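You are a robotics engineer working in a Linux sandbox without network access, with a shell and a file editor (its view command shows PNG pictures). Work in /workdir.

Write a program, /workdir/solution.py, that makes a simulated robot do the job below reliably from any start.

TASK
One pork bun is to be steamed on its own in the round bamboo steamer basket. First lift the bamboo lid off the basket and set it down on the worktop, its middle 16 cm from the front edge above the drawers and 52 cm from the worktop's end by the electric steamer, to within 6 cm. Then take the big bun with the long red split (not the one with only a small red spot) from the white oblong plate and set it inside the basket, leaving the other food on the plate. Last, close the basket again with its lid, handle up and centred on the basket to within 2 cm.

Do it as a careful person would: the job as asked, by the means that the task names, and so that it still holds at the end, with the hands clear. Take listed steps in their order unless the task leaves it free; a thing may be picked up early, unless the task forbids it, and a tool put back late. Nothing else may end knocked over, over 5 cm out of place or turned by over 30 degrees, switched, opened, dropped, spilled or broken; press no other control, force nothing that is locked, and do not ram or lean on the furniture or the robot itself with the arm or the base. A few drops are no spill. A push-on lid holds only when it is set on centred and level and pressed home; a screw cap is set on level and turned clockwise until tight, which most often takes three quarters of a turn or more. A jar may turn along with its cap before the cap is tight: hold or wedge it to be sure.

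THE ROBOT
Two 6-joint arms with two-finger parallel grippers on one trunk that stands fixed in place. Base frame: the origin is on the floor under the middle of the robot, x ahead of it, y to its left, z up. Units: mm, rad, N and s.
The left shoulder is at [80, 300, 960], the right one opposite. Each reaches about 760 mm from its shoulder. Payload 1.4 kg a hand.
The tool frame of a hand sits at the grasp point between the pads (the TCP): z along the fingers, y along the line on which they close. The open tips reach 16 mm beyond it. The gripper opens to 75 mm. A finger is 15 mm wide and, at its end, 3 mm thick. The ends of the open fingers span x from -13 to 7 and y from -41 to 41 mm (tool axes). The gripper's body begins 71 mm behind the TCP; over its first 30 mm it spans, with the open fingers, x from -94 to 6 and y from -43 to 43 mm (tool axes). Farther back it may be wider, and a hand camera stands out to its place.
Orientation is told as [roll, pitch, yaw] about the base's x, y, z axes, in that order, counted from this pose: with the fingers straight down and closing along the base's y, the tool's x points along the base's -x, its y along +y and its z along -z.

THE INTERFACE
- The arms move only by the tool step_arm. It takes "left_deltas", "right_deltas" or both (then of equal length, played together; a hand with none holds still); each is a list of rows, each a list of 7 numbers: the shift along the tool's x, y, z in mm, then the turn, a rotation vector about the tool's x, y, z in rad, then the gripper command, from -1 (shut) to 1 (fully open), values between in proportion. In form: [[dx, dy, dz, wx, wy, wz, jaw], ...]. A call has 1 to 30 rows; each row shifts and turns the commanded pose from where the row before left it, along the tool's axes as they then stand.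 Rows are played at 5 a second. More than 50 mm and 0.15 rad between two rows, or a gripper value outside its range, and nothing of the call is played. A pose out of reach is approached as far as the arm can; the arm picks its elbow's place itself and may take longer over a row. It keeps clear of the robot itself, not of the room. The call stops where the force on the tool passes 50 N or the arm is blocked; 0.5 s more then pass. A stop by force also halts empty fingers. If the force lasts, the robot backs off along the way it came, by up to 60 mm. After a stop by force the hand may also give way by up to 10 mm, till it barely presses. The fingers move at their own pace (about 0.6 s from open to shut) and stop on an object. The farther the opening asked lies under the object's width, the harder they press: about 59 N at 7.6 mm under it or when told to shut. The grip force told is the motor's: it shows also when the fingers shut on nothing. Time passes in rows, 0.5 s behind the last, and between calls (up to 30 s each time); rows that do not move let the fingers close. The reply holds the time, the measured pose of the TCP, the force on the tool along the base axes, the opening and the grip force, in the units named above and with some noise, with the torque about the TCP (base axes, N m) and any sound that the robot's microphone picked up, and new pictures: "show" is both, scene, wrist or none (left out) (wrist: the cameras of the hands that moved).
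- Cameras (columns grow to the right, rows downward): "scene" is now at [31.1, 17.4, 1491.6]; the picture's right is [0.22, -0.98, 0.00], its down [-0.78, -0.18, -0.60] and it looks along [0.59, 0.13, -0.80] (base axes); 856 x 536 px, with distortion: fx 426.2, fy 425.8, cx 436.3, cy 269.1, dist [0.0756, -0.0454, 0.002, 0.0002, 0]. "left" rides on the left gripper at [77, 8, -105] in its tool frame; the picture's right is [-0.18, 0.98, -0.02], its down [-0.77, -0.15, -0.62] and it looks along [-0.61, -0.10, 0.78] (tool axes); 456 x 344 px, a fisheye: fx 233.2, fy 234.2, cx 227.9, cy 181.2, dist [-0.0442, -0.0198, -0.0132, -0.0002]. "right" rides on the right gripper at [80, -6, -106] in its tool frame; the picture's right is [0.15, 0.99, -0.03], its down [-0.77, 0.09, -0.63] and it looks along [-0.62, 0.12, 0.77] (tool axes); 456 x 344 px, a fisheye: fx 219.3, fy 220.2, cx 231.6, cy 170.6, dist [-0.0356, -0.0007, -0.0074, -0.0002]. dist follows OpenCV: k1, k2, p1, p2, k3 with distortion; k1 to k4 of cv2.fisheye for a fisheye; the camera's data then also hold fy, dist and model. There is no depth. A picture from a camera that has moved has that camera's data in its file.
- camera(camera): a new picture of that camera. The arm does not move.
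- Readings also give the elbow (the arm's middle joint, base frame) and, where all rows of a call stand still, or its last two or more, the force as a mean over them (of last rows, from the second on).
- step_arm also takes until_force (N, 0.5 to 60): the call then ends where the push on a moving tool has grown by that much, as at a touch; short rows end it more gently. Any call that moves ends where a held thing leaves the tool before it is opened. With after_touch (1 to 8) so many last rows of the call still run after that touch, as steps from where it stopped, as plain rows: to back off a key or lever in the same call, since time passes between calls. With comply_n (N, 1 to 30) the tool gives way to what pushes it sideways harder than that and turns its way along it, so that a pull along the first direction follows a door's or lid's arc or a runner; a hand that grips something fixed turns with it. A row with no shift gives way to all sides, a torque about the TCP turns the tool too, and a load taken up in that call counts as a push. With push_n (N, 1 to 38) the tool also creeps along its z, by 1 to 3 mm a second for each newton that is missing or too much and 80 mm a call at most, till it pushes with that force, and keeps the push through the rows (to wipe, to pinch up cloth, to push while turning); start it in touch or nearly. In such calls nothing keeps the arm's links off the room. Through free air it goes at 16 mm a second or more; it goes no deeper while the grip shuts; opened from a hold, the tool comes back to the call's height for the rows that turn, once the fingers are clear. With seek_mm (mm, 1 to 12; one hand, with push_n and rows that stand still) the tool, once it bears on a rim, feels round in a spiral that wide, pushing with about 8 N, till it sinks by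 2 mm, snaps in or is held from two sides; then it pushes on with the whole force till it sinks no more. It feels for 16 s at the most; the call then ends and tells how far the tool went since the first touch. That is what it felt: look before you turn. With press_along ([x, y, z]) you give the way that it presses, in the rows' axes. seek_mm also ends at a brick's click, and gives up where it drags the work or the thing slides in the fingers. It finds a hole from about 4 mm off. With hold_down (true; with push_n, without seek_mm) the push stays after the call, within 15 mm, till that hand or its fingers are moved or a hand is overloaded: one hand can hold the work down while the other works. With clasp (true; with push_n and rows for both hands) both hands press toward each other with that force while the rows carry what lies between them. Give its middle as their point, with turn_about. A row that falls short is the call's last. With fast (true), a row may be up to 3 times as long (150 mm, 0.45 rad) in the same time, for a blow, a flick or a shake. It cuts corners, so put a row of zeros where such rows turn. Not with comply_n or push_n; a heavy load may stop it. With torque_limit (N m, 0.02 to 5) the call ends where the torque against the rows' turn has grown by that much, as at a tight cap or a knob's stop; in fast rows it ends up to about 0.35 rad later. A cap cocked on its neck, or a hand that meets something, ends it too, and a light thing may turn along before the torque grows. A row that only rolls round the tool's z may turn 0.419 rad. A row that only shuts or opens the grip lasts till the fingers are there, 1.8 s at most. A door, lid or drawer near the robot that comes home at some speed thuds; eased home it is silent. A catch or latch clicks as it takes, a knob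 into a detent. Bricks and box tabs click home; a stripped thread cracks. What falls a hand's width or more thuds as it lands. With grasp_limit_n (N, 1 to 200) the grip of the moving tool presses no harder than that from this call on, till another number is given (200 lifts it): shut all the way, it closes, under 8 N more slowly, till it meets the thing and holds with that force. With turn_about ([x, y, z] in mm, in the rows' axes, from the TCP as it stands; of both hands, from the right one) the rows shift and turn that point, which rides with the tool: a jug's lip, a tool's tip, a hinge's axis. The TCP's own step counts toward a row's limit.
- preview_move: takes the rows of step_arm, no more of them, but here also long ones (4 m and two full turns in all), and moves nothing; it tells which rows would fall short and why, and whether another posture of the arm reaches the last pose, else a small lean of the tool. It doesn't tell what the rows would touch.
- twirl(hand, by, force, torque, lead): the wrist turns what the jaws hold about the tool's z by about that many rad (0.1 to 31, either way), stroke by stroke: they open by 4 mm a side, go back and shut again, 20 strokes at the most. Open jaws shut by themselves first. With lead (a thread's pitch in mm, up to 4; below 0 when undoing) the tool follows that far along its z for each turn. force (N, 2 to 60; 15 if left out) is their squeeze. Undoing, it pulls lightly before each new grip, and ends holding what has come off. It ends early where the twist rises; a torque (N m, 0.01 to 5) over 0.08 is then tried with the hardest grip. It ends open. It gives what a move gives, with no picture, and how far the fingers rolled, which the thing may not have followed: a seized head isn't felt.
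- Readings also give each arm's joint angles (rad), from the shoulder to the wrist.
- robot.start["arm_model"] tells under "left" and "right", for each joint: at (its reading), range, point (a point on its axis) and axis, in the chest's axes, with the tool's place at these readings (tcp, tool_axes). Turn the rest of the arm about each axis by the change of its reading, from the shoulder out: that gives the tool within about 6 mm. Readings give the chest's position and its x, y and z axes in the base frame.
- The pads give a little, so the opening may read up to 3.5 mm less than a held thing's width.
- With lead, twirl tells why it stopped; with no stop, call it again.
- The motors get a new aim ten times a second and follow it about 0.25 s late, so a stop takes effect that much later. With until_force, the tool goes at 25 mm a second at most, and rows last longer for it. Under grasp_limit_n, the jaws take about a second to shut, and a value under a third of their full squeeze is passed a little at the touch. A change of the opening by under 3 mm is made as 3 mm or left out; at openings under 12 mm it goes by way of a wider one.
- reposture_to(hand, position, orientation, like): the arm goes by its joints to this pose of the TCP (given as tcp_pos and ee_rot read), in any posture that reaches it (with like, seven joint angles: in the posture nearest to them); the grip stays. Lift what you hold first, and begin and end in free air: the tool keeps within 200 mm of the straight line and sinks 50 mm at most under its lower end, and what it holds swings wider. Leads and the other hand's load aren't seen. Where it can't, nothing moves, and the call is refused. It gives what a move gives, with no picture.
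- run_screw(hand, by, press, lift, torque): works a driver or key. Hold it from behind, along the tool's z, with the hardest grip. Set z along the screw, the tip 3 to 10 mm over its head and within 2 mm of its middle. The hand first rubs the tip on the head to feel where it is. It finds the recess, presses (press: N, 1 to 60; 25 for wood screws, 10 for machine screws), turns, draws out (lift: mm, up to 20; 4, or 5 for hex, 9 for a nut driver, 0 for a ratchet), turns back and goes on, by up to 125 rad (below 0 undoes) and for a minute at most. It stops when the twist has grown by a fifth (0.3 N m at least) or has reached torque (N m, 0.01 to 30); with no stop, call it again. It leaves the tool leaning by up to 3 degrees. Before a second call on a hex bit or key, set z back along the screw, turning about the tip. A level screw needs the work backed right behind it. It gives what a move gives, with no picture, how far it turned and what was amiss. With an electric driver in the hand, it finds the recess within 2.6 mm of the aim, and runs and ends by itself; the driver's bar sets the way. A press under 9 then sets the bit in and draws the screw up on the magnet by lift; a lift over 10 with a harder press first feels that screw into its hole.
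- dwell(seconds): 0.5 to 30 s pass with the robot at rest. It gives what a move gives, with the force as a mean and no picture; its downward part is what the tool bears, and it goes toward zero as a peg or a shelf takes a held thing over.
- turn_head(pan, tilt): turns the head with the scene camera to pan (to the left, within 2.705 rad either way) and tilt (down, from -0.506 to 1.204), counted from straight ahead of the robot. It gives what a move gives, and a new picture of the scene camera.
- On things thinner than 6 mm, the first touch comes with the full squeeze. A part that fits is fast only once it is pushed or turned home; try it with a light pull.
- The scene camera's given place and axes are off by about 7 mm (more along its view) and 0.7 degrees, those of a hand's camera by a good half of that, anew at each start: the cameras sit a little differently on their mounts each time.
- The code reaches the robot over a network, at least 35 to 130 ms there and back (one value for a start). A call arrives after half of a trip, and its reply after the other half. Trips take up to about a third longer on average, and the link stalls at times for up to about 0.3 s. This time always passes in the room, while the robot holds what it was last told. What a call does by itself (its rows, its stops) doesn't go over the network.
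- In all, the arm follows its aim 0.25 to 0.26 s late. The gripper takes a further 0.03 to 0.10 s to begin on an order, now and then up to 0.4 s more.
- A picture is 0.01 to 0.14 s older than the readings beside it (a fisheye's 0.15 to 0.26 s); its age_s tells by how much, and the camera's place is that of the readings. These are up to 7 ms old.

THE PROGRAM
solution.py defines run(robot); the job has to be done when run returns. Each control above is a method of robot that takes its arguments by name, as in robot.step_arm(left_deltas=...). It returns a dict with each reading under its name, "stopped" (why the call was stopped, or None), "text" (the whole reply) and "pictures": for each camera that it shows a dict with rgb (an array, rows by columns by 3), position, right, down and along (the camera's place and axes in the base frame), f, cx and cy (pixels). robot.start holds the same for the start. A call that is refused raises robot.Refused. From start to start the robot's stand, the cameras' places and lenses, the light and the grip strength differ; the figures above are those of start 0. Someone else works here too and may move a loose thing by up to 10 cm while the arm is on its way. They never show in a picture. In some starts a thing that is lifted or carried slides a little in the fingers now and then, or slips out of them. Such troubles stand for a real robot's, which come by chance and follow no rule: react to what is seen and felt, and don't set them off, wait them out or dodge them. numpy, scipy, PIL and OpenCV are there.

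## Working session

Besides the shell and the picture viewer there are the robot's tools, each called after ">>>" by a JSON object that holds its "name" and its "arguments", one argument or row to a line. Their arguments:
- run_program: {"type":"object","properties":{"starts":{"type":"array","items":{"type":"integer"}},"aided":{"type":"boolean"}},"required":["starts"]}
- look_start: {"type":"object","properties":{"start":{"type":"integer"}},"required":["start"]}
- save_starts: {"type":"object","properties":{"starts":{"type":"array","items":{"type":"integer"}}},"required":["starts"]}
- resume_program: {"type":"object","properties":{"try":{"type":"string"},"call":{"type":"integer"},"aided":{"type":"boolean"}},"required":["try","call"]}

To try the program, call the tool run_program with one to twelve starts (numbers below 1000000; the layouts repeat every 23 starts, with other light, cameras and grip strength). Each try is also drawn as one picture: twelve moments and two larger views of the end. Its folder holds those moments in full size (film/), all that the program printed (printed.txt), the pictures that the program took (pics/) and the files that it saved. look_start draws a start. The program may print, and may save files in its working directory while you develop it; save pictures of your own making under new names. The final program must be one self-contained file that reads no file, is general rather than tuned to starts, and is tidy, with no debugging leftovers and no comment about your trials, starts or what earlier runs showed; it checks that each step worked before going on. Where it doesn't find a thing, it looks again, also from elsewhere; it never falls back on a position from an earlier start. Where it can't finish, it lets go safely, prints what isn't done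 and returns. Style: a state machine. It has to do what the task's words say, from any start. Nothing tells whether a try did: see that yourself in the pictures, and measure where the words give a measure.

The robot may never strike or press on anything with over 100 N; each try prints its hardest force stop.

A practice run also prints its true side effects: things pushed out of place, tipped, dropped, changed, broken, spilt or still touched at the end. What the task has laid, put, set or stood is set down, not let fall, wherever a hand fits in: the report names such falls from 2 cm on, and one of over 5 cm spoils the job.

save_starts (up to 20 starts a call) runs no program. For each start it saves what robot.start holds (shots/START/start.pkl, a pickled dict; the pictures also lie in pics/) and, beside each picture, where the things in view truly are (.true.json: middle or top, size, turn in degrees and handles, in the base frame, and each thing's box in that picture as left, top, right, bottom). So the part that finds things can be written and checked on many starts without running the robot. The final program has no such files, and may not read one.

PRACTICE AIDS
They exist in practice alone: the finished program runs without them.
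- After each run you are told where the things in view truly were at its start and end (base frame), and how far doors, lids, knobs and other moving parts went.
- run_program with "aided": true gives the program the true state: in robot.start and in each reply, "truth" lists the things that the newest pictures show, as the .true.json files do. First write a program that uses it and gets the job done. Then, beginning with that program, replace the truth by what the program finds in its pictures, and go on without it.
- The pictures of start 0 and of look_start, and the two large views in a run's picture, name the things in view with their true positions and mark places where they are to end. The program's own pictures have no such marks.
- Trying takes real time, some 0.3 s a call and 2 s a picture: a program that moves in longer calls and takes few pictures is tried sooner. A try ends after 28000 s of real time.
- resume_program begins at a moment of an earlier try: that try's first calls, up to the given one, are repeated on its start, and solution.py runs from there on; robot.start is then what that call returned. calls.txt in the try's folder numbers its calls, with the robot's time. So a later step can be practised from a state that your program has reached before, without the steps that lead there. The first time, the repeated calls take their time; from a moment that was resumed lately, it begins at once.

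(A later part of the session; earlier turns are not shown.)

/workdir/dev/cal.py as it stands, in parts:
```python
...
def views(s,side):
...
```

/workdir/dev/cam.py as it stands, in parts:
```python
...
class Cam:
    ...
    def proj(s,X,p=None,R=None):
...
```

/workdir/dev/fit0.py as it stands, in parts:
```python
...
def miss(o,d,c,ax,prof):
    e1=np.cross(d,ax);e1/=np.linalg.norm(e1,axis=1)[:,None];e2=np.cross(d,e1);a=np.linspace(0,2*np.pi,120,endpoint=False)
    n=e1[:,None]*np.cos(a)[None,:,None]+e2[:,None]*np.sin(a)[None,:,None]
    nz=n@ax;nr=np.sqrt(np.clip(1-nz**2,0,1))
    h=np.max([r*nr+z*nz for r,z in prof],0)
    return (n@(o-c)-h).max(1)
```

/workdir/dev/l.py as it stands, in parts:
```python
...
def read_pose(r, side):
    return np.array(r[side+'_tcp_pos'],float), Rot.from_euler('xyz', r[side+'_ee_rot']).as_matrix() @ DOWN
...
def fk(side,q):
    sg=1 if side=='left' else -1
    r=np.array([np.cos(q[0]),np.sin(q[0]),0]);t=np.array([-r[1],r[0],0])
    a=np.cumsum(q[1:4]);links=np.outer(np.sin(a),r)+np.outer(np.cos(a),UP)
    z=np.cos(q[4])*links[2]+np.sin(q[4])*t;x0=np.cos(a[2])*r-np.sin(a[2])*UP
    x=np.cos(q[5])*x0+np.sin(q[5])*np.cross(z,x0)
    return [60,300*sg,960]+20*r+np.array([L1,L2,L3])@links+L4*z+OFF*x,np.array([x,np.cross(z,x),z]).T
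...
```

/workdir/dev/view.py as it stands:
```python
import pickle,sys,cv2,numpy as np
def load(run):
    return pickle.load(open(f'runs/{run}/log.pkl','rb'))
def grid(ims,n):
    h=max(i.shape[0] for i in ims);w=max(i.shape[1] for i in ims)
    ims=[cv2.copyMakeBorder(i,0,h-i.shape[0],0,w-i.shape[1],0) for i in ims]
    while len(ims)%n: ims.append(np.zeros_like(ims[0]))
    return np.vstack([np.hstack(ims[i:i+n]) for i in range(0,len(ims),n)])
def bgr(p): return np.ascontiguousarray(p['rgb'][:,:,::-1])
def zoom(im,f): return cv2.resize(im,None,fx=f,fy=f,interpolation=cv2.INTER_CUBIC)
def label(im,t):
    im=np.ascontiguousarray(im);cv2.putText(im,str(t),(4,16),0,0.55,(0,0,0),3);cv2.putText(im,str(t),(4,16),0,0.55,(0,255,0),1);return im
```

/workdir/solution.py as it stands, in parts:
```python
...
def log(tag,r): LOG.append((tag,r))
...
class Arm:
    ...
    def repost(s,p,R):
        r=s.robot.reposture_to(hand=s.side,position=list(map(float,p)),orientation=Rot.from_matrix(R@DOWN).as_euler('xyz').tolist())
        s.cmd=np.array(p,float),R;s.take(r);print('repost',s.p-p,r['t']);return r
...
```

```bash
cd /workdir; cat > tmp/t.py <<'EOF'
import sys;sys.path.insert(0,'dev')
from cal import *
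np.set_printoptions(precision=2)
def P(g): return [(g[0],g[1]),(g[2],70),(g[3],g[4]),(g[3]-3,g[4]+2),(0,101)]
def pose(v,x):
    p,R=fk(side,v['q']+np.radians(x[:6]));return p+x[6:9],R@Rot.from_rotvec(np.radians(x[15:18])).as_matrix()
def res1(v,x):
    p,R=pose(v,x);return miss(p+R@(v['o']+x[9:12]),v['d'][::2]@Rot.from_rotvec(np.radians(x[12:15])).as_matrix().T@R.T,c,UP,P(np.array([100,0,100,99,95])+x[18:]))
for name,sig in (('joint',[1,1,1,3,3,3,.01,.01,.01,3,3,3,.4,.4,.4,.01,.01,.01]),('tool',[.5,.5,.5,.5,.5,.5,.01,.01,.01,3,3,3,.4,.4,.4,3,3,3])):
 print(name);sig=np.r_[sig,[2]*5]
 for s in(0,6,16,11,4):
  for side in('right','left'):
    if (s,side)==(16,'left'):continue
    c,V=views(s,side)
    def f(x,k):
        r=np.concatenate([res1(v,x) for v in V]);return np.r_[np.sign(r)*k*np.sqrt(np.log1p((r/k)**2)),x/sig]
    x=least_squares(f,np.zeros(23),args=(5,)).x
    o=least_squares(f,x,args=(1,));x=o.x
    print(s,side,round(o.cost),x[:6],x[9:12],x[15:18],x[18:],np.array([np.median(abs(res1(v,x))) for v in V]).round(1))
    if name=='tool':print('    tcp err',*[(pose(v,x)[0]-v['p']).round() for v in V[::2]])
EOF
time python3 tmp/t.py
```

```text
joint
0 right 131 [-0.02  0.49 -0.49 -0.52  0.87  1.19] [ 3.4  -1.88 -4.35] [-0. -0.  0.] [-1.53 -0.59 -1.53 -0.53 -2.68] [0.7 0.7 0.5 0.5 0.4 0.5 0.4 0.4 1.2 0.3 0.7]
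0 left 366 [ 1.37  1.21  2.4  -0.48 -1.28 -0.44] [ 0.34 -2.43  0.74] [ 0.  0. -0.] [ -1.21  -8.97  -1.21  -0.44 -10.85] [1.2 1.4 0.9 0.8 1.7 0.5 0.4 0.5 0.4]
6 right 152 [-0.47  1.47 -1.84  3.67 -0.26  0.42] [ 6.33 -3.03  2.93] [-0. -0.  0.] [ 0.11 -5.46 -0.03  1.03 -5.32] [1.  0.7 1.6 1.4 0.4 0.5 0.4 0.5 0.5 0.5 0.5]
6 left 193 [-0.82 -0.43 -1.64 -0.37  0.23 -0.83] [5.26 0.34 4.87] [-0. -0. -0.] [-1.05  4.34 -1.26 -0.05  2.1 ] [1.6 0.5 1.6 0.9 0.3 0.8 1.  1.9 0.4]
16 right 271 [-1.2   0.25  0.93  1.78  0.7   0.45] [ 2.42 -0.62  4.71] [ 0. -0. -0.] [-1.19 -2.89 -1.19 -0.43 -3.25] [0.7 1.  1.6 0.7 0.7 1.2 0.6 0.6 0.7 0.5 0.6]
11 right 157 [-1.17  0.47  0.3   0.59  3.02 -1.14] [ 2.29 -1.93 -1.7 ] [ 0. -0. -0.] [-0.77 -1.46 -0.73  0.27 -3.93] [1.1 0.7 1.2 0.6 0.7 0.6 0.5 0.8 0.8 0.8 0.8]
11 left 32 [-0.23 -0.11  0.35 -0.04  0.5  -0.96] [ 4.76  2.33 -3.48] [-0. -0. -0.] [-1.41  1.25 -1.34 -0.34 -1.1 ] [0.3 0.3 0.4 0.2]
4 right 136 [ 0.72  0.19 -0.15 -2.12  0.2  -3.7 ] [ 3.47 -1.66 -3.42] [-0. -0. -0.] [-1.66 -0.15 -1.66 -0.73 -2.57] [0.8 0.6 0.7 0.5 0.4 0.5 0.5 0.5 1.  0.4 0.8]
4 left 211 [ 2.04  1.8  -0.29  2.95 -3.36 -0.87] [-5.81  1.09 -2.04] [-0. -0. -0.] [-0.28  1.39 -0.23  0.57 -1.08] [0.3 0.4 0.9 0.4 0.6 1.6 0.4 0.7 0.7]
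tool
0 right 133 [ 0.    0.48 -0.5  -0.52  0.82  0.04] [ 3.41 -0.28 -4.38] [-0.58 -0.21  1.21] [-1.57 -0.65 -1.53 -0.53 -2.61] [0.7 0.8 0.5 0.5 0.4 0.5 0.4 0.4 1.2 0.3 0.7]
    tcp err [4. 2. 1.] [3. 3. 1.] [1. 4. 1.] [2. 3. 2.] [3. 3. 1.] [4. 2. 1.]
0 left 379 [ 1.31  1.25  2.   -0.11 -1.25 -0.04] [ 1.08 -3.19  0.58] [ 0.84 -0.11 -0.53] [ -0.95  -8.76  -0.95  -0.15 -10.58] [1.2 1.3 0.9 0.9 1.7 0.5 0.4 0.6 0.5]
    tcp err [ -4.   3. -16.] [ -2.   6. -18.] [ -1.   8. -19.] [ -1.   7. -22.] [ -4.   3. -16.]
6 right 170 [-0.51  0.91 -0.6   2.63 -0.08 -0.02] [ 5.53 -2.14  1.16] [-0.58 -0.77  0.62] [ 0.11 -4.11 -0.    0.95 -3.12] [1.  1.4 1.9 1.  0.3 0.4 0.5 1.1 0.6 0.7 0.4]
    tcp err [-8. -4. -5.] [-7. -7. -9.] [ -2.  -8. -12.] [-3. -6. -7.] [ -5.  -7. -10.] [-8. -4. -5.]
6 left 190 [-0.85 -0.66 -1.37 -0.53  0.25 -0.05] [ 2.84 -0.15  3.99] [-0.38 -1.67 -0.89] [-1.44  4.53 -1.47 -0.44  2.6 ] [1.6 0.5 1.7 0.9 0.3 0.8 0.9 1.8 0.5]
    tcp err [ 5. -3. 11.] [ 3. -6. 12.] [ 1. -7. 14.] [ 2. -8. 15.] [ 5. -3. 11.]
16 right 280 [-1.18  0.26  1.17  1.53  0.68 -0.  ] [ 1.54 -0.88  3.94] [ 0.05 -0.53  0.49] [-1.12 -3.93 -1.12 -0.13 -4.7 ] [0.7 0.9 1.5 0.6 0.8 0.9 0.7 0.7 0.6 0.6 0.6]
    tcp err [-9. -2. -7.] [ -9.  -8. -11.] [ -1. -11. -14.] [ -3.  -8. -10.] [ -6.  -9. -13.] [-9. -2. -7.]
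11 right 176 [-1.13  0.47  0.27  0.63  2.94 -0.08] [ 2.2  -3.79 -1.7 ] [ 0.51 -0.31 -1.07] [-0.88 -1.64 -0.7   0.3  -3.91] [0.9 0.7 1.1 0.6 0.8 0.8 0.5 0.8 0.8 0.7 0.8]
    tcp err [-3.  1. -3.] [-3. -3. -5.] [ 1. -3. -8.] [-2. -4. -2.] [-1. -3. -7.] [-3.  1. -3.]
11 left 31 [-0.18 -0.02  0.23  0.04  0.45  0.01] [ 4.08  1.9  -3.85] [-0.59 -0.44 -1.02] [-1.55  1.33 -1.45 -0.45 -1.02] [0.3 0.3 0.3 0.2]
    tcp err [-1.  0. -1.] [-1.  0. -1.]
4 right 145 [ 0.77  0.26 -0.38 -1.9   0.11 -0.16] [ 3.49 -3.52 -3.67] [-0.49 -0.26 -3.57] [-1.6  -0.11 -1.6  -0.64 -2.63] [0.9 0.6 0.7 0.5 0.4 0.4 0.5 0.5 0.9 0.3 0.8]
    tcp err [9. 4. 2.] [7. 8. 4.] [ 2. 10.  6.] [4. 7. 4.] [6. 9. 5.] [9. 4. 2.]
4 left 255 [ 1.94  1.31  0.45  2.39 -3.22 -0.01] [-4.82  0.69 -1.75] [-0.01 -0.34 -1.06] [-0.3  -0.15 -0.19  0.5  -1.54] [0.3 0.5 0.8 0.5 0.6 1.8 0.6 0.8 0.8]
    tcp err [-9.  0. -9.] [ -7.   6. -10.] [ -5.  10. -10.] [ -4.   9. -19.] [-9.  0. -9.]
real	1m41.070s
user	3m13.117s
sys	0m0.388s
```

>>> {"name": "save_starts", "arguments": {
  "starts": [100,101,102,103,104,105,106,107,108,109,110,111,112,113,114,115,116,117,118,119]
}}

```text
shots/100: start.pkl, pics/000_scene.true.json, pics/000_right.true.json, pics/000_left.true.json
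shots/101: start.pkl, pics/000_scene.true.json, pics/000_right.true.json, pics/000_left.true.json
shots/102: start.pkl, pics/000_scene.true.json, pics/000_right.true.json, pics/000_left.true.json
shots/103: start.pkl, pics/000_scene.true.json, pics/000_right.true.json, pics/000_left.true.json
shots/104: start.pkl, pics/000_scene.true.json, pics/000_right.true.json, pics/000_left.true.json
shots/105: start.pkl, pics/000_scene.true.json, pics/000_right.true.json, pics/000_left.true.json
shots/106: start.pkl, pics/000_scene.true.json, pics/000_right.true.json, pics/000_left.true.json
shots/107: start.pkl, pics/000_scene.true.json, pics/000_right.true.json, pics/000_left.true.json
shots/108: start.pkl, pics/000_scene.true.json, pics/000_right.true.json, pics/000_left.true.json
shots/109: start.pkl, pics/000_scene.true.json, pics/000_right.true.json, pics/000_left.true.json
shots/110: start.pkl, pics/000_scene.true.json, pics/000_right.true.json, pics/000_left.true.json
shots/111: start.pkl, pics/000_scene.true.json, pics/000_right.true.json, pics/000_left.true.json
shots/112: start.pkl, pics/000_scene.true.json, pics/000_right.true.json, pics/000_left.true.json
shots/113: start.pkl, pics/000_scene.true.json, pics/000_right.true.json, pics/000_left.true.json
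shots/114: start.pkl, pics/000_scene.true.json, pics/000_right.true.json, pics/000_left.true.json
shots/115: start.pkl, pics/000_scene.true.json, pics/000_right.true.json, pics/000_left.true.json
shots/116: start.pkl, pics/000_scene.true.json, pics/000_right.true.json, pics/000_left.true.json
shots/117: start.pkl, pics/000_scene.true.json, pics/000_right.true.json, pics/000_left.true.json
shots/118: start.pkl, pics/000_scene.true.json, pics/000_right.true.json, pics/000_left.true.json
shots/119: start.pkl, pics/000_scene.true.json, pics/000_right.true.json, pics/000_left.true.json
```

>>> {"name": "save_starts", "arguments": {
  "starts": [120,121,122,123,124,125,126,127,128,129,130,131,132,133,134,135,136,137,138,139]
}}

```text
shots/120: start.pkl, pics/000_scene.true.json, pics/000_right.true.json, pics/000_left.true.json
shots/121: start.pkl, pics/000_scene.true.json, pics/000_right.true.json, pics/000_left.true.json
shots/122: start.pkl, pics/000_scene.true.json, pics/000_right.true.json, pics/000_left.true.json
shots/123: start.pkl, pics/000_scene.true.json, pics/000_right.true.json, pics/000_left.true.json
shots/124: start.pkl, pics/000_scene.true.json, pics/000_right.true.json, pics/000_left.true.json
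shots/125: start.pkl, pics/000_scene.true.json, pics/000_right.true.json, pics/000_left.true.json
shots/126: start.pkl, pics/000_scene.true.json, pics/000_right.true.json, pics/000_left.true.json
shots/127: start.pkl, pics/000_scene.true.json, pics/000_right.true.json, pics/000_left.true.json
shots/128: start.pkl, pics/000_scene.true.json, pics/000_right.true.json, pics/000_left.true.json
shots/129: start.pkl, pics/000_scene.true.json, pics/000_right.true.json, pics/000_left.true.json
shots/130: start.pkl, pics/000_scene.true.json, pics/000_right.true.json, pics/000_left.true.json
shots/131: start.pkl, pics/000_scene.true.json, pics/000_right.true.json, pics/000_left.true.json
shots/132: start.pkl, pics/000_scene.true.json, pics/000_right.true.json, pics/000_left.true.json
shots/133: start.pkl, pics/000_scene.true.json, pics/000_right.true.json, pics/000_left.true.json
shots/134: start.pkl, pics/000_scene.true.json, pics/000_right.true.json, pics/000_left.true.json
shots/135: start.pkl, pics/000_scene.true.json, pics/000_right.true.json, pics/000_left.true.json
shots/136: start.pkl, pics/000_scene.true.json, pics/000_right.true.json, pics/000_left.true.json
shots/137: start.pkl, pics/000_scene.true.json, pics/000_right.true.json, pics/000_left.true.json
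shots/138: start.pkl, pics/000_scene.true.json, pics/000_right.true.json, pics/000_left.true.json
shots/139: start.pkl, pics/000_scene.true.json, pics/000_right.true.json, pics/000_left.true.json
```

```bash
cd /workdir; cat > dev/shots.py <<'EOF'
import json,pickle,os,numpy as np
def shots(ids=None):
    for s in ids or sorted(map(int,os.listdir('shots'))):
        T={}
        for c in ('left','right','scene'):
            for th in json.load(open(f'shots/{s}/pics/000_{c}.true.json'))['things']:
                if 'centre' in th: T[th['name']]=th
        d=pickle.load(open(f'shots/{s}/start.pkl','rb'))
        l=T['bamboo basket lid'];c=np.array(l['centre'])-[0,0,89];y=np.radians(l['yaw']+90)
        yield s,d,c,y,np.array(T['split pork bun']['centre'])
EOF
cat > tmp/t.py <<'EOF'
import sys;sys.path.insert(0,'dev')
from view import *
from cam import *
from shots import *
ims=[];F=[]
for s,d,c,y,b in shots():
    cam=Cam(d['pictures']['scene']);F.append((round(cam.f[0]),d['pictures']['scene']['model'],cam.rgb.shape[:2],d['pictures']['left']['model'],d['pictures']['left']['rgb'].shape[:2]))
    if s<100:continue
    g=np.stack(np.meshgrid(np.arange(130,-70,-1.),np.arange(95,-195,-1.),0,indexing='ij'),-1)[:,:,0]+b
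    uv=cam.proj(g).astype(np.float32)
    ims.append(label(cv2.remap(bgr(d['pictures']['scene']),uv[...,0],uv[...,1],cv2.INTER_CUBIC),s))
cv2.imwrite('tmp/a.png',grid(ims[:36],6))
print(min(F),max(F),set(f[1:] for f in F))
EOF
python3 tmp/t.py
```

```text
(328, 'radial', (536, 856), 'fisheye', (344, 456)) (455, 'radial', (536, 856), 'fisheye', (344, 456)) {('radial', (536, 856), 'fisheye', (344, 456))}
```

View /workdir/tmp/a.png

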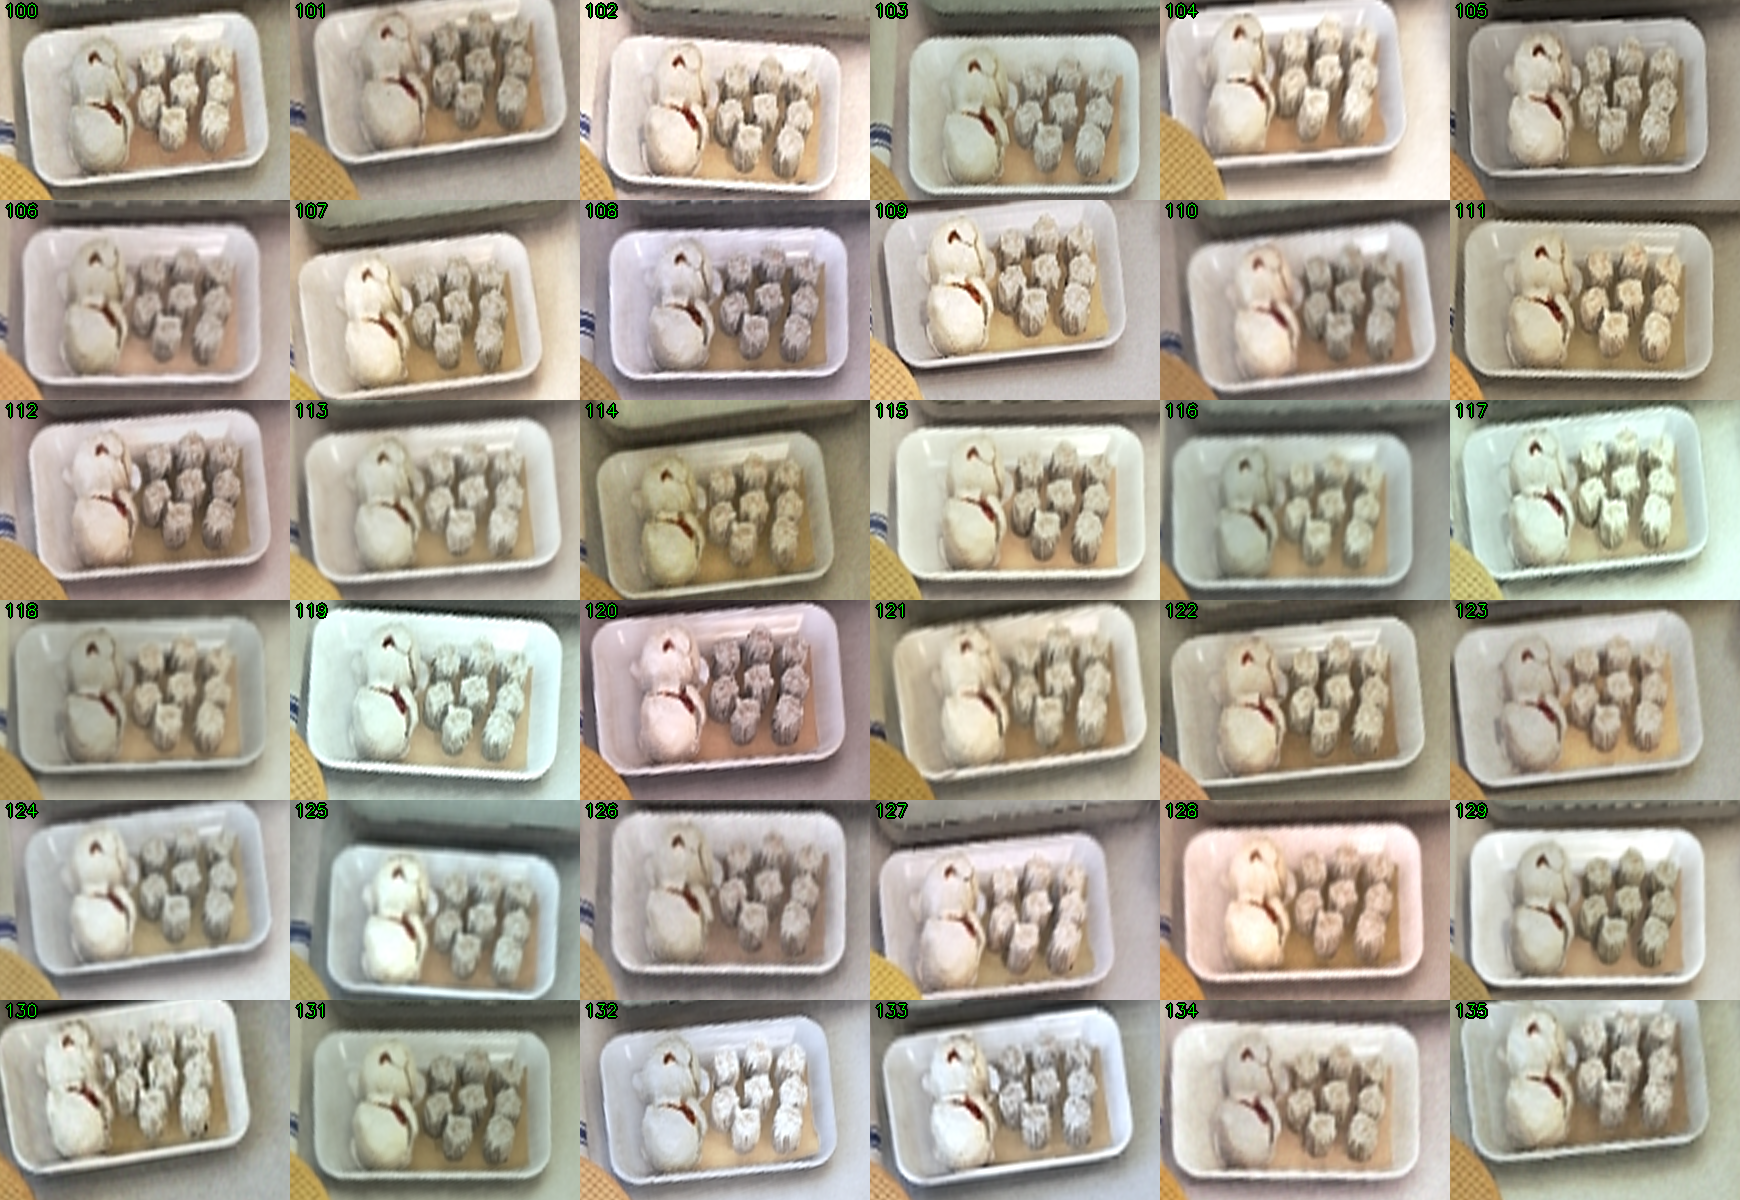

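```bash
cd /workdir; cat > tmp/t.py <<'EOF'
import sys;sys.path.insert(0,'dev')
from view import *
from cam import *
from l import *
L=load('004_start0');ims=[]
for i,side in ((7,'right'),(8,'right'),(9,'right'),(0,'left')):
    r=L[i][1];cam=Cam(r['pictures']['scene']);p,R=read_pose(r,side)
    c=cam.proj(p+R@[0,0,-70]).astype(int);x0,y0=max(0,c[0]-110),min(536-220,max(0,c[1]-110))
    im=zoom(bgr(r['pictures']['scene'])[y0:y0+220,x0:x0+220],3.5);im=(255*(im/255.)**0.6).astype(np.uint8)
    P=lambda X:tuple(((cam.proj(p+R@np.array(X,float))-[x0,y0]+.5)*3.5).astype(int).tolist())
    for z in range(-140,21,20):cv2.line(im,P([-100,0,z]),P([100,0,z]),(0,200,0) if z else (0,0,255),1)
    for x in range(-100,101,20):cv2.line(im,P([x,0,-140]),P([x,0,20]),(0,200,0) if x else (0,0,255),1)
    ims.append(im)
cv2.imwrite('tmp/a.png',grid(ims[:2],2))
EOF
python3 tmp/t.py
```

```text
(no output)
```

View /workdir/tmp/a.png

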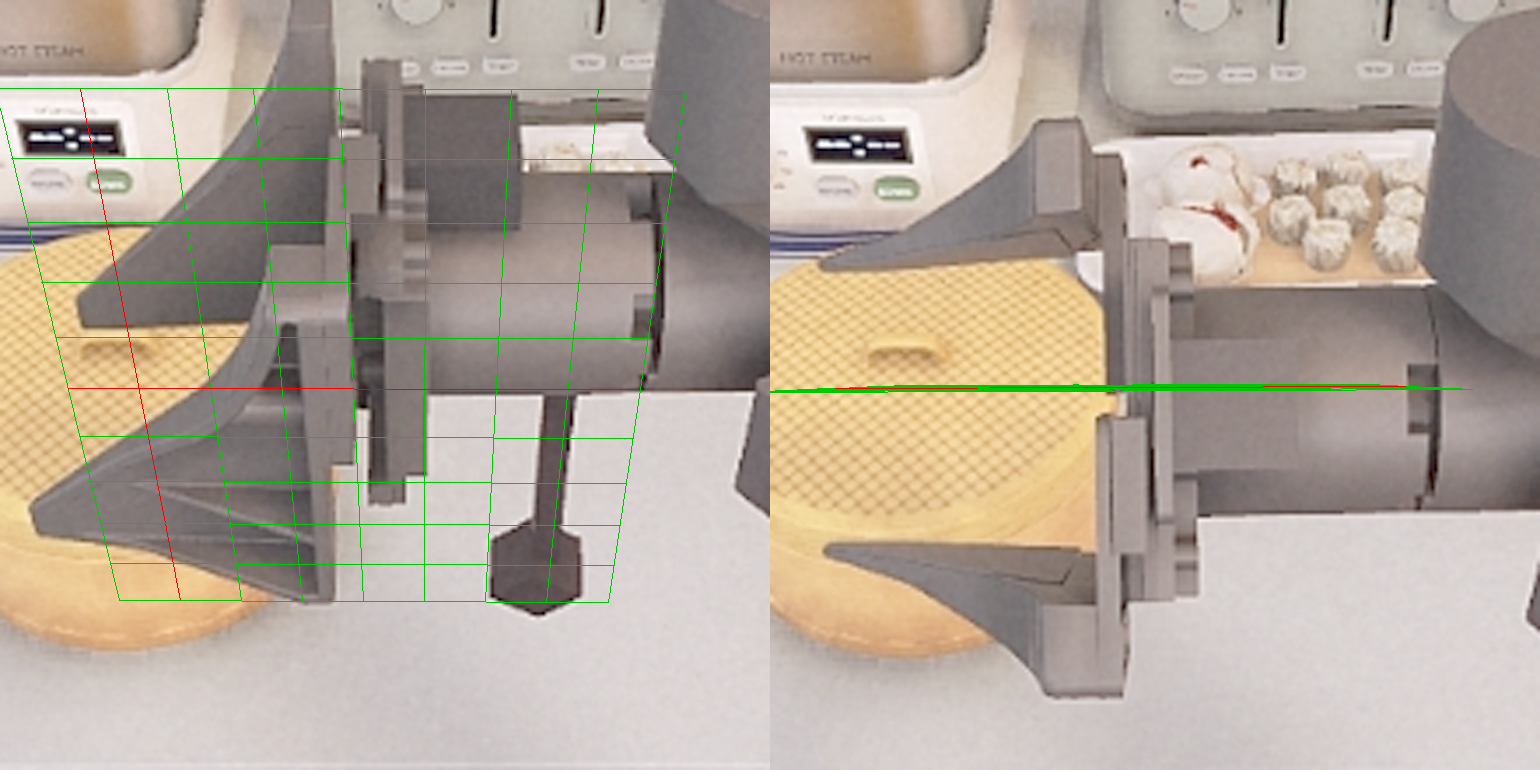

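```bash
cd /workdir; mkdir -p src; cat > src/a_base.py <<'EOF'
"""Put the split pork bun into the bamboo steamer basket and close the basket again.

A state machine looks at the worktop with the head camera after every step and picks the next
step from what it sees. Near a thing, the hand's camera corrects the arm's own idea of where it
is. If the bun lies beyond reach, the plate is slid nearer by its rim and slid back at the end.
Lengths are in mm and angles in rad, in the base frame as the head camera sees it.
"""
from itertools import product

import cv2
import numpy as np
from scipy import ndimage
from scipy.spatial.transform import Rotation

DEG = np.pi / 180
UP = np.array([0.0, 0.0, 1.0])
FINGERS_DOWN = np.diag([-1.0, 1.0, -1.0])

LID_FROM_FRONT, LID_FROM_END = 160.0, 520.0
SLAB_THICKNESS = 30.0
BAMBOO_RADIUS, BASKET_BORE, BASKET_HEIGHT, BASKET_FLOOR = 100.0, 91.0, 71.0, 16.0
LID_SEAT, LID_HEIGHT, HANDLE_TOP = 63.5, 37.0, 51.0
PLATE_HALF, PLATE_CORNER, PLATE_HEIGHT, PLATE_FLOOR = np.array([75.0, 124.0]), 32.0, 21.0, 6.0
BUN_RADIUS, BUN_HEIGHT = 30.0, 37.0


class Setback(Exception):
    """A step did not work out; the state machine looks again and decides anew."""


# ---------------------------------------------------------------- geometry

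class Pose:
    """A place p with axes R; `pose @ x` carries points or another pose, `pose + v` shifts it."""

    def __init__(self, p, R=np.eye(3)):
        self.p, self.R = np.array(p, float), R

    def __matmul__(self, other):
        if isinstance(other, Pose):
            return Pose(self @ other.p, self.R @ other.R)
        return np.asarray(other, float) @ self.R.T + self.p

    def __add__(self, shift):
        return Pose(self.p + shift, self.R)

    def inverse(self):
        return Pose(-self.R.T @ self.p, self.R.T)

    def at_height(self, z):
        return Pose([*self.p[:2], z], self.R)

    def turn_to(self, other):
        return Rotation.from_matrix(self.R.T @ other.R).as_rotvec()

    def toward(self, other, share):
        return Pose(self.p + share * (other.p - self.p), self.R @ turned(share * self.turn_to(other)))

    @property
    def yaw(self):
        return bearing(self.R[:, 0])


def turned(vector):
    return Rotation.from_rotvec(vector).as_matrix()


def level(place, yaw=0.0):
    return Pose(place, turned(yaw * UP))


def attitude(yaw, lean, roll=0.0):
    """Tool axes with the fingers leaning from straight down toward the heading yaw."""
    return Rotation.from_euler('ZY', [yaw, -lean]).as_matrix() @ FINGERS_DOWN @ turned(roll * UP)


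def heading(yaw):
    return np.array([np.cos(yaw), np.sin(yaw), 0.0])


def bearing(vector):
    return np.arctan2(vector[1], vector[0])


def wrapped(angle, period=2 * np.pi):
    return (angle + period / 2) % period - period / 2


def apart(a, b):
    """Level distance between two places."""
    return np.hypot(*(a - b)[:2])


def unit(vectors):
    return vectors / (np.linalg.norm(vectors, axis=-1, keepdims=True) + 1e-9)


def grid(xs, ys):
    return np.stack(np.meshgrid(xs, ys, [0.0], indexing='ij'), -1)[:, :, 0]


def rings(*profile):
    """Points on level circles, each given as (radius, height)."""
    circle = np.array([heading(a) for a in (np.arange(96) + 0.5) * np.pi / 48])
    return np.concatenate([radius * circle + height * UP for radius, height in profile])


class Body:
    """A convex shape whose outline shows as a drop of at least `contrast` in a picture layer."""

    def __init__(self, points, layer, contrast):
        self.points, self.layer, self.contrast = points, layer, contrast

    def outline(self, eye, count=120):
        """Evenly spread points of the body that form its outline as seen from eye."""
        rays = unit(self.points - eye)
        along = unit(rays.mean(0))
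        right = unit(np.cross(along, UP + 1e-3))
        flat = rays @ np.c_[right, np.cross(along, right)] / np.maximum(rays @ along, 0.05)[:, None]
        hull = cv2.convexHull(flat.astype(np.float32) * 1000, returnPoints=False)[:, 0]
        loop = np.r_[hull, hull[0]]
        run = np.r_[0, np.cumsum(np.linalg.norm(np.diff(rays[loop], axis=0), axis=1))]
        stops = np.linspace(0, run[-1], count, endpoint=False)
        return np.stack([np.interp(stops, run, column) for column in self.points[loop].T], 1)


BASKET = Body(rings((99, 0), (99, BASKET_HEIGHT)), 'straw', 0.05)
LID = Body(rings((88, 0), (99, 8), (99, 31), (96, 33), (10, LID_HEIGHT)), 'straw', 0.05)
CLOSED_BASKET = Body(np.r_[BASKET.points, LID.points + LID_SEAT * UP], 'straw', 0.05)
CORNER = rings((PLATE_CORNER, PLATE_HEIGHT))
PLATE = Body(CORNER + np.sign(CORNER) * [*(PLATE_HALF - PLATE_CORNER), 0], 'light', 0.03)
BUN = Body(rings((28, 0), (30, 8), (29, 17), (24, 27), (16, 33), (5, BUN_HEIGHT)), 'light', 0.03)


EOF
cat > src/b_vision.py <<'EOF'
# ---------------------------------------------------------------- seeing

class View:
    """One picture with its camera, split into layers that bear changes of light and colour."""

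    def __init__(self, picture):
        axes = np.array([picture['right'], picture['down'], picture['along']]).T
        self.camera = Pose(picture['position'], Rotation.from_matrix(axes).as_matrix())
        self.focal = np.array([picture['f'], picture.get('fy', picture['f'])])
        self.middle = np.array([picture['cx'], picture['cy']])
        self.dist = np.array(picture.get('dist', np.zeros(5)), float)
        self.fisheye = picture.get('model') == 'fisheye'
        rgb = cv2.GaussianBlur(picture['rgb'].astype(np.float32), (0, 0), 0.7)
        grey = rgb.mean(2)
        plain = (grey > np.median(grey) * 0.8) & (rgb.max(2) < 250)
        red, green, blue = np.moveaxis(rgb / np.median(rgb[plain] / grey[plain, None], 0), 2, 0)
        self.layers = {
            'light': np.log(grey + 20),
            'straw': ((red + green) / 2 - blue) / (np.maximum(red, green) + 40),
            'red': (red - green - np.abs(green - blue)) / (grey + 40),
        }
        self.hidden = np.zeros(grey.shape, np.uint8)
        if self.fisheye:
            self.hidden[ndimage.minimum_filter(grey, 11) < 10] = 1

    def project(self, points):
        x, y, z = np.moveaxis(self.camera.inverse() @ points, -1, 0)
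        k = self.dist
        if self.fisheye:
            off = np.hypot(x, y) + 1e-9
            angle = np.minimum(np.arctan2(off, z), 1.35)
            gain = angle * np.polyval([*k[::-1], 1], angle ** 2) / off
            return np.stack([x * gain, y * gain], -1) * self.focal + self.middle
        x, y = x / np.maximum(z, 1), y / np.maximum(z, 1)
        r2 = np.minimum(x * x + y * y, 2.2)
        gain = np.polyval([k[4], k[1], k[0], 1], r2)
        bent = [x * gain + 2 * k[2] * x * y + k[3] * (r2 + 2 * x * x),
                y * gain + 2 * k[3] * x * y + k[2] * (r2 + 2 * y * y)]
        return np.stack(bent, -1) * self.focal + self.middle

    def along_sight(self, place, z):
        """The place at height z that the camera sees in line with the given one."""
        sight = place - self.camera.p
        return self.camera.p + sight * (z - self.camera.p[2]) / sight[2]

    def sample(self, layer, pixels):
        return ndimage.map_coordinates(self.layers[layer], np.moveaxis(pixels, -1, 0)[::-1], order=1, mode='nearest')

    def shows(self, pixels):
        return ndimage.map_coordinates(self.hidden, np.moveaxis(pixels, -1, 0)[::-1], order=0, cval=1) == 0

    def hide(self, points, margin=4):
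        """Leave out of all fits what the convex body through these points covers."""
        hull = self.project(Body(points, None, None).outline(self.camera.p)).astype(np.int32)
        cv2.fillPoly(self.hidden, [hull], 1)
        cv2.polylines(self.hidden, [hull], True, 1, 2 * margin)

    def trace(self, points):
        """Pixels of closed outlines, and their outward normals."""
        pixels = self.project(points)
        tangent = unit(np.roll(pixels, -1, -2) - np.roll(pixels, 1, -2))
        return pixels, tangent[..., ::-1] * [1, -1]

    def drop(self, body, pixels, normals, width):
        inner, outer = pixels - width * normals, pixels + width * normals
        fall = self.sample(body.layer, inner) - self.sample(body.layer, outer)
        return fall / body.contrast * (self.shows(inner) & self.shows(outer))

    def likeness(self, body, poses, width):
        """For each of many nearby poses, how well the body's outline lies on edges."""
        outline = body.outline(poses[0].inverse() @ self.camera.p, 60)
        pixels, normals = self.trace(np.array([pose @ outline for pose in poses]))
        return np.tanh(self.drop(body, pixels, normals, width) / 3).mean(1)


class Fit:
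    """The values for which a body at pose_of(values) lies best on the edges of a picture.

    guess and covariance tell what is known beforehand. Afterwards `match` is the share of the
    visible outline that lies on an edge, and `seen` the share of the outline that is visible.
    """

    def __init__(self, view, body, pose_of, guess, covariance, tries=600):
        self.view, self.body, self.pose_of = view, body, pose_of
        self.guess, self.trust = np.array(guess, float), np.linalg.inv(covariance)
        starts = np.random.default_rng(0).multivariate_normal(self.guess, covariance, tries)
        starts[0] = self.guess
        order = np.argsort(-view.likeness(body, [pose_of(start) for start in starts], 4))
        results = [self.refine(starts[i]) for i in {0, *order[:3]}]
        _, self.match, self.seen, self.values, self.covariance = max(results, key=lambda result: result[0])
        self.pose = pose_of(self.values)

    def refine(self, values):
        view, body = self.view, self.body
        for reach in (9, 6, 4, 3, 3):
            pose = self.pose_of(values)
            outline = body.outline(pose.inverse() @ view.camera.p)
            pixels, normals = view.trace(pose @ outline)
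            offsets = np.arange(-reach, reach + 0.1, 0.25)
            drops = view.drop(body, pixels + offsets[:, None, None] * normals, normals, 1.2)
            miss, found = offsets[drops.argmax(0)], (drops.max(0) > 1) & view.shows(pixels)
            slope = np.stack([((view.project(self.pose_of(values + nudge) @ outline) - pixels) * normals).sum(1)
                              for nudge in 1e-4 * np.eye(len(values))], 1) / 1e-4
            rest = miss
            for _ in range(4):
                weighted = slope.T * found / (1 + (2 * rest / reach) ** 2) ** 2 / 4
                trust = self.trust + weighted @ slope
                step = np.linalg.solve(trust, weighted @ miss - self.trust @ (values - self.guess))
                rest = miss - slope @ step
            values = values + step
        visible = view.shows(pixels)
        match = (found & (np.abs(rest) < 1.5)).sum() / max(visible.sum(), 1)
        score = (found * np.exp(-rest ** 2 / 2)).sum() - (values - self.guess) @ self.trust @ (values - self.guess) / 2
        return score, match, visible.mean(), values, np.linalg.inv(trust)

    def holds(self, match=0.6, seen=0.25):
        return self.match >= match and self.seen >= seen


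def spread(*sigmas):
    return np.diag(np.square(sigmas))


def fit_level(view, body, guess, shift, rise=0.01, turn=1e-3, tries=600):
    """Fit a body that stands level near the pose guess."""
    return Fit(view, body, lambda v: level(v[:3], v[3]), [*guess.p, guess.yaw], spread(shift, shift, rise, turn), tries)


def patches(mask, places, least):
    """The places of each connected patch of a mask with at least so many cells, largest first."""
    labels, count = ndimage.label(mask)
    sizes = np.bincount(labels.ravel(), minlength=count + 1)[1:]
    return [places[labels == i + 1] for i in np.argsort(-sizes) if sizes[i] >= least]


def bamboo_patches(view, z):
    """Middles, at height z, of the straw-coloured patches that are about as big as the basket."""
    places = grid(np.arange(150, 1100, 5.0), np.arange(-900, 900, 5.0)) + z * UP
    pixels = view.project(places)
    mask = (view.sample('straw', pixels) > 0.17) & view.shows(pixels)
    mask = ndimage.binary_opening(ndimage.binary_fill_holes(mask), iterations=5)
    return [patch.mean(0) for patch in patches(mask, places, 700) if len(patch) < 5000]


def find_closed_basket(view, rough_height):
    """The closed basket; its known size gives its distance and so the height of the worktop."""
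    fits = [fit_level(view, CLOSED_BASKET, level(view.along_sight(middle, z + 50) - 50 * UP), 12, 20)
            for middle in bamboo_patches(view, rough_height) for z in rough_height + np.arange(-160, 81, 60)]
    best = max(fits, key=lambda fit: fit.match * fit.seen, default=None)
    if best is None or not best.holds(0.7, 0.8):
        raise Setback('the closed basket is not in sight')
    return fit_level(view, CLOSED_BASKET, best.pose, 200, 200, tries=1).pose


def find_worktop(view, basket):
    """The worktop's front left corner, with x toward the wall and y toward the left."""
    depth, across = np.arange(-420.0, -BAMBOO_RADIUS, 2), np.arange(BAMBOO_RADIUS, 520, 2.0)

    def rise(pose, xs, ys, axis):
        light = view.sample('light', view.project(pose @ grid(xs, ys)))
        return np.tanh(ndimage.gaussian_filter1d(light, 1, axis, order=1) / 0.04).mean(1 - axis)

    found = []
    for yaw in np.arange(-25, 25.1, 0.5) * DEG:
        pose, front = level(basket.p, yaw), np.arange(-450.0, 100, 10)
        edge = rise(pose + -SLAB_THICKNESS * UP, depth, front, 0) + 0.5 * np.abs(rise(pose, depth, front, 0))
        x = depth[edge.argmax()]
        end = -rise(pose, x + np.arange(15.0, 220, 5), across, 1)
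        found.append((edge.max() + end.max(), min(edge.max(), end.max()), pose @ Pose([x, across[end.argmax()], 0])))
    _, weaker, corner = max(found, key=lambda entry: entry[0])
    if weaker < 0.4:
        raise Setback("the worktop's edges are not in sight")
    return corner


def find_plate(view, worktop):
    """The oblong plate, with x across it and away from the worktop's front."""
    cell = 3.0
    places = worktop @ grid(np.arange(0, 600, cell), np.arange(-1100, 0, cell))
    light = view.sample('light', view.project(places + PLATE_HEIGHT * UP))
    slope = np.stack([ndimage.gaussian_filter(light, 1, order) for order in ((1, 0), (0, 1))], -1)
    slope = (slope / (np.linalg.norm(slope, axis=2, keepdims=True) + 0.02)).astype(np.float32)
    half, found = int(np.hypot(*PLATE_HALF) / cell) + 1, []
    for yaw in np.arange(-90, 90, 3) * DEG:
        rim = (level([0, 0, 0], yaw) @ PLATE.outline(2000 * UP, 200))[:, :2]
        inward = unit(np.roll(rim, -1, 0) - np.roll(rim, 1, 0))[:, ::-1] * [1, -1]
        stencil = np.zeros((2 * half + 1, 2 * half + 1, 2), np.float32)
        stencil[tuple((np.round(rim / cell).astype(int) + half).T)] = inward
        score = sum(cv2.filter2D(slope[..., i], -1, stencil[..., i], borderType=cv2.BORDER_CONSTANT) for i in (0, 1))
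        found.append((score.max(), level(places.reshape(-1, 3)[score.argmax()], worktop.yaw + yaw)))
    fit = fit_level(view, PLATE, max(found, key=lambda entry: entry[0])[1], 3, turn=2 * DEG, tries=1)
    if not fit.holds(0.6, 0.7):
        raise Setback('the plate is not in sight')
    return fit.pose


def red_marks(view, places):
    """Middle and length of the thin red marks on a 1 mm grid of places, longest first."""
    pixels = view.project(places)
    red = ndimage.white_tophat(ndimage.gaussian_filter(view.sample('red', pixels), 1.5), 21)
    dark = ndimage.black_tophat(view.sample('light', pixels), 21)
    strength = np.sqrt(red * dark)
    marks = ndimage.binary_propagation(strength > max(0.1, 0.6 * strength.max()), mask=strength > 0.4 * strength.max())
    found = [(mark.mean(0), np.sqrt(12 * np.linalg.eigvalsh(np.cov(mark.T))[-1])) for mark in patches(marks, places, 15)]
    return sorted(found, key=lambda mark: -mark[1])


def fit_bun(view, near, z, reach):
    """Fit a bun that lies at height z within reach of a place."""
    offsets = grid(*[np.arange(-reach, reach + 1, 1.5)] * 2).reshape(-1, 3)
    poses = [Pose(near + offset).at_height(z) for offset in offsets if np.hypot(*offset[:2]) <= reach]
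    return fit_level(view, BUN, poses[view.likeness(BUN, poses, 1.2).argmax()], 1, tries=1)


def find_bun_on_plate(view, plate):
    """The bun under the longest red mark on the plate, if that mark is a split and no mere spot."""
    inside = grid(*[np.arange(-half, half) for half in PLATE_HALF - 8]) + (PLATE_FLOOR + BUN_HEIGHT - 5) * UP
    marks = red_marks(view, plate @ inside)
    if marks and marks[0][1] > 0.7 * BUN_RADIUS:
        return fit_bun(view, marks[0][0], plate.p[2] + PLATE_FLOOR, 20).pose
    return None


def handle_yaw(view, lid):
    """The heading of the strap handle: the one along which the lid's middle is most streaked."""
    strap = grid(np.arange(-16.0, 17), np.arange(-16.0, 17)) + (HANDLE_TOP - 4) * UP

    def streak(yaw):
        light = view.sample('light', view.project(level(lid.p, yaw) @ strap))
        return ndimage.gaussian_filter1d(light.mean(0), 2.5, order=1).std()

    return max(np.arange(-90, 90, 2) * DEG, key=streak)


EOF
cat > dev/mk.sh <<'EOF'
#!/bin/sh
cd /workdir; cat src/*.py > dev/sol.py
if [ "$1" = clean ]; then cp dev/sol.py solution.py; elif [ -n "$1" ]; then cat dev/sol.py "$@" > solution.py; fi
EOF
chmod +x dev/mk.sh; dev/mk.sh
cat > dev/t_scene.py <<'EOF'
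import sys,time;sys.path.insert(0,'dev')
from sol import *
from shots import *
np.set_printoptions(precision=1,suppress=True,linewidth=200)
rows=[]
for s,d,c,y,b in shots([int(a) for a in sys.argv[1:]]):
    try:
        t=time.time();v=View(d['pictures']['scene']);k=find_closed_basket(v,960);w=find_worktop(v,k);p=find_plate(v,w)
        inside = grid(*[np.arange(-half, half) for half in PLATE_HALF - 8]) + (PLATE_FLOOR + BUN_HEIGHT - 5) * UP
        m=[x[1] for x in red_marks(v,p@inside)]+[0,0]
        bn=find_bun_on_plate(v,p);h=handle_yaw(v,k+LID_SEAT*UP)
        rows.append(np.r_[s,k.p-c,(w.inverse()@k.p)[:2],(w.yaw-y)/DEG,(level(k.p,w.yaw).inverse()@p.p)[:2],(p.yaw-w.yaw)/DEG,m[:2],(p.inverse()@bn.p)[:2],wrapped(h-y-90*DEG,np.pi)/DEG,time.time()-t])
    except Exception as e: print(s,repr(e))
rows=np.array(rows);med=np.median(rows,0);mad=1.48*np.median(abs(rows-med),0)
print('s, basket err(3), basket uv, yaw err, plate rel(2), plate yaw, marks(2), bun in plate(2), handle, time');print(med);print(mad)
for r in rows:
    if (abs(r-med)>3.5*mad+1)[1:-1].any():print(r)
EOF
export OMP_NUM_THREADS=1; time python3 dev/t_scene.py
```

```text
1 AttributeError("'NoneType' object has no attribute 'p'")
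3 AttributeError("'NoneType' object has no attribute 'p'")
6 Setback('the plate is not in sight')
7 Setback("the worktop's edges are not in sight")
9 AttributeError("'NoneType' object has no attribute 'p'")
10 Setback('the plate is not in sight')
11 Setback('the plate is not in sight')
12 AttributeError("'NoneType' object has no attribute 'p'")
13 Setback("the worktop's edges are not in sight")
14 Setback('the plate is not in sight')
15 Setback("the worktop's edges are not in sight")
46 AttributeError("'NoneType' object has no attribute 'p'")
100 Setback('the plate is not in sight')
103 Setback('the plate is not in sight')
104 Setback("the worktop's edges are not in sight")
105 Setback("the worktop's edges are not in sight")
106 Setback('the plate is not in sight')
108 AttributeError("'NoneType' object has no attribute 'p'")
110 Setback("the worktop's edges are not in sight")
112 Setback('the plate is not in sight')
113 AttributeError("'NoneType' object has no attribute 'p'")
114 Setback("the worktop's edges are not in sight")
115 AttributeError("'NoneType' object has no attribute 'p'")
122 Setback("the worktop's edges are not in sight")
123 Setback('the plate is not in sight')
126 Setback('the plate is not in sight')
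127 Setback("the worktop's edges are not in sight")
129 Setback('the plate is not in sight')
130 Setback("the worktop's edges are not in sight")
131 AttributeError("'NoneType' object has no attribute 'p'")
133 Setback("the worktop's edges are not in sight")
s, basket err(3), basket uv, yaw err, plate rel(2), plate yaw, marks(2), bun in plate(2), handle, time
[ 108.    -0.1    2.6    1.3  163.  -244.     0.   207.9 -189.1    1.5   22.1    0.   -17.4   44.6    0.     0.7]
[42.2  6.6  6.   8.9  1.5  7.4  0.7  2.8  4.4  0.9  0.9  0.   2.   3.9  1.5  0. ]
[   0.    -5.     8.4    3.3  326.  -232.     0.   208.7 -188.7    2.4   21.8    8.2  -17.    45.9    0.     0.7]
[   2.   -10.2   -4.3   14.8  254.  -132.     0.5  206.1 -189.4    1.    23.1    0.   -17.2   41.4   -2.     0.7]
[   5.     0.1   -1.8   -1.2  294.  -246.     0.5  207.9 -189.9    2.5   21.3    0.   -19.2   45.1    0.     0.8]
[  16.     7.9  -11.4   -9.1  162.  -244.     0.5  212.1 -186.3    2.8   21.8    7.3  -20.5   43.2    1.     0.8]
[  17.    12.4    4.9  -15.1  164.  -246.    -1.5  222.  -233.4    4.4   22.1    0.   -16.2  100.4    2.     0.8]
[  18.     7.8    4.1   -4.5  162.  -150.    -1.5  207.1 -181.9    1.7   21.1    0.   -16.2   40.3   -2.     0.8]
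[  19.    -0.3   -7.2    3.8  162.  -248.     0.   208.7 -190.2    2.1  133.5   21.5   44.9  -29.    -2.     0.7]
[  20.    -4.8    7.7  -11.9  162.  -228.    -0.5  204.6 -242.7    1.    21.5    0.   -18.5   98.1    0.     0.7]
[  21.     8.3    3.6   -4.8  300.  -246.     0.5  208.8 -187.6    2.1   21.1    0.   -18.4   45.6    0.     0.7]
[  22.    -1.8   12.     9.8  300.  -246.     0.5  206.9 -239.     1.2   22.6    7.9  -17.4   97.3    2.     0.7]
[  29.    14.4    8.5   -7.4  164.  -188.     0.   209.8 -191.6    1.5   22.4    0.   -14.2   48.8    2.     0.7]
[  52.    -3.6   14.2   -0.7  352.  -102.     0.   208.2 -190.     0.9   21.9    0.   -14.7   47.4    0.     0.7]
[ 101.     3.6  -10.2   15.5  302.  -244.    -0.5  210.4 -184.4    1.8   22.7    0.   -16.    40.9    0.     0.7]
[ 102.    -2.8   -0.8    0.6  162.  -234.    -1.   207.3 -239.6    1.8   22.     0.   -14.9   97.7   -2.     0.7]
[ 109.     6.5    4.4    9.3  162.  -250.     3.   272.1  100.1   -2.9   25.    21.4  -23.5  -67.     0.     0.7]
[ 111.    -6.     5.    11.9  284.  -246.    -0.5  207.4 -184.7    1.3   21.4    0.   -19.9   43.6   -2.     0.7]
[ 116.     2.7    7.8   -8.2  162.  -210.     0.   204.6 -189.9    1.5   21.2    0.   -17.    44.1    1.     0.7]
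[ 117.     4.     4.1    1.8  162.  -244.     0.5  209.8 -242.6    1.3   22.9    0.   -17.8   96.2   -2.     0.7]
[ 120.    -3.6    1.5    8.5  292.  -244.     0.5  209.3 -187.4    2.4   22.3    7.1  -20.    45.3    2.     0.7]
[ 121.   -10.3   -8.9   11.6  162.  -188.    -0.5  209.9 -191.3    2.5   21.9    0.   -34.7   56.6    0.     0.7]
[ 125.    -5.3  -10.5   -4.6  314.  -228.    -1.   205.1 -242.     0.7   21.9    0.   -15.8   99.7   -2.     0.7]
[ 128.     4.1   -1.2   -1.7  200.  -246.    -0.5  206.9 -185.3    2.4   23.3   15.8  -16.8   42.1   -2.     0.7]
[ 132.     1.9    0.5   -2.7  194.  -246.     0.5  261.2  114.5   -1.7   32.1   26.1  -27.1  -66.     0.     0.7]
[ 134.    -2.8    7.6    6.1  162.  -210.     0.   207.6 -187.3    1.1   22.7    0.   -19.1   42.7    0.     0.7]
[ 135.     5.6    3.7   14.7  162.  -244.     0.   262.9  114.1    0.1   31.2   20.9  -27.7  -30.     0.     0.7]
[ 136.   -10.5   -1.8   21.9  290.  -246.     1.5  207.9 -189.8    1.5   21.3    0.   -18.2   45.     0.     0.7]
[ 137.   -15.8    4.3    9.6  160.  -246.    -0.5  257.1  116.8    0.    27.9   14.1  -25.4  -61.1    2.     0.7]
[ 139.    -0.9   -1.2    0.9  162.  -214.    -1.   206.3 -189.9    2.3   21.9    0.   -17.8   44.2   -1.     0.7]
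real	0m45.113s
user	0m44.795s
sys	0m0.139s
```

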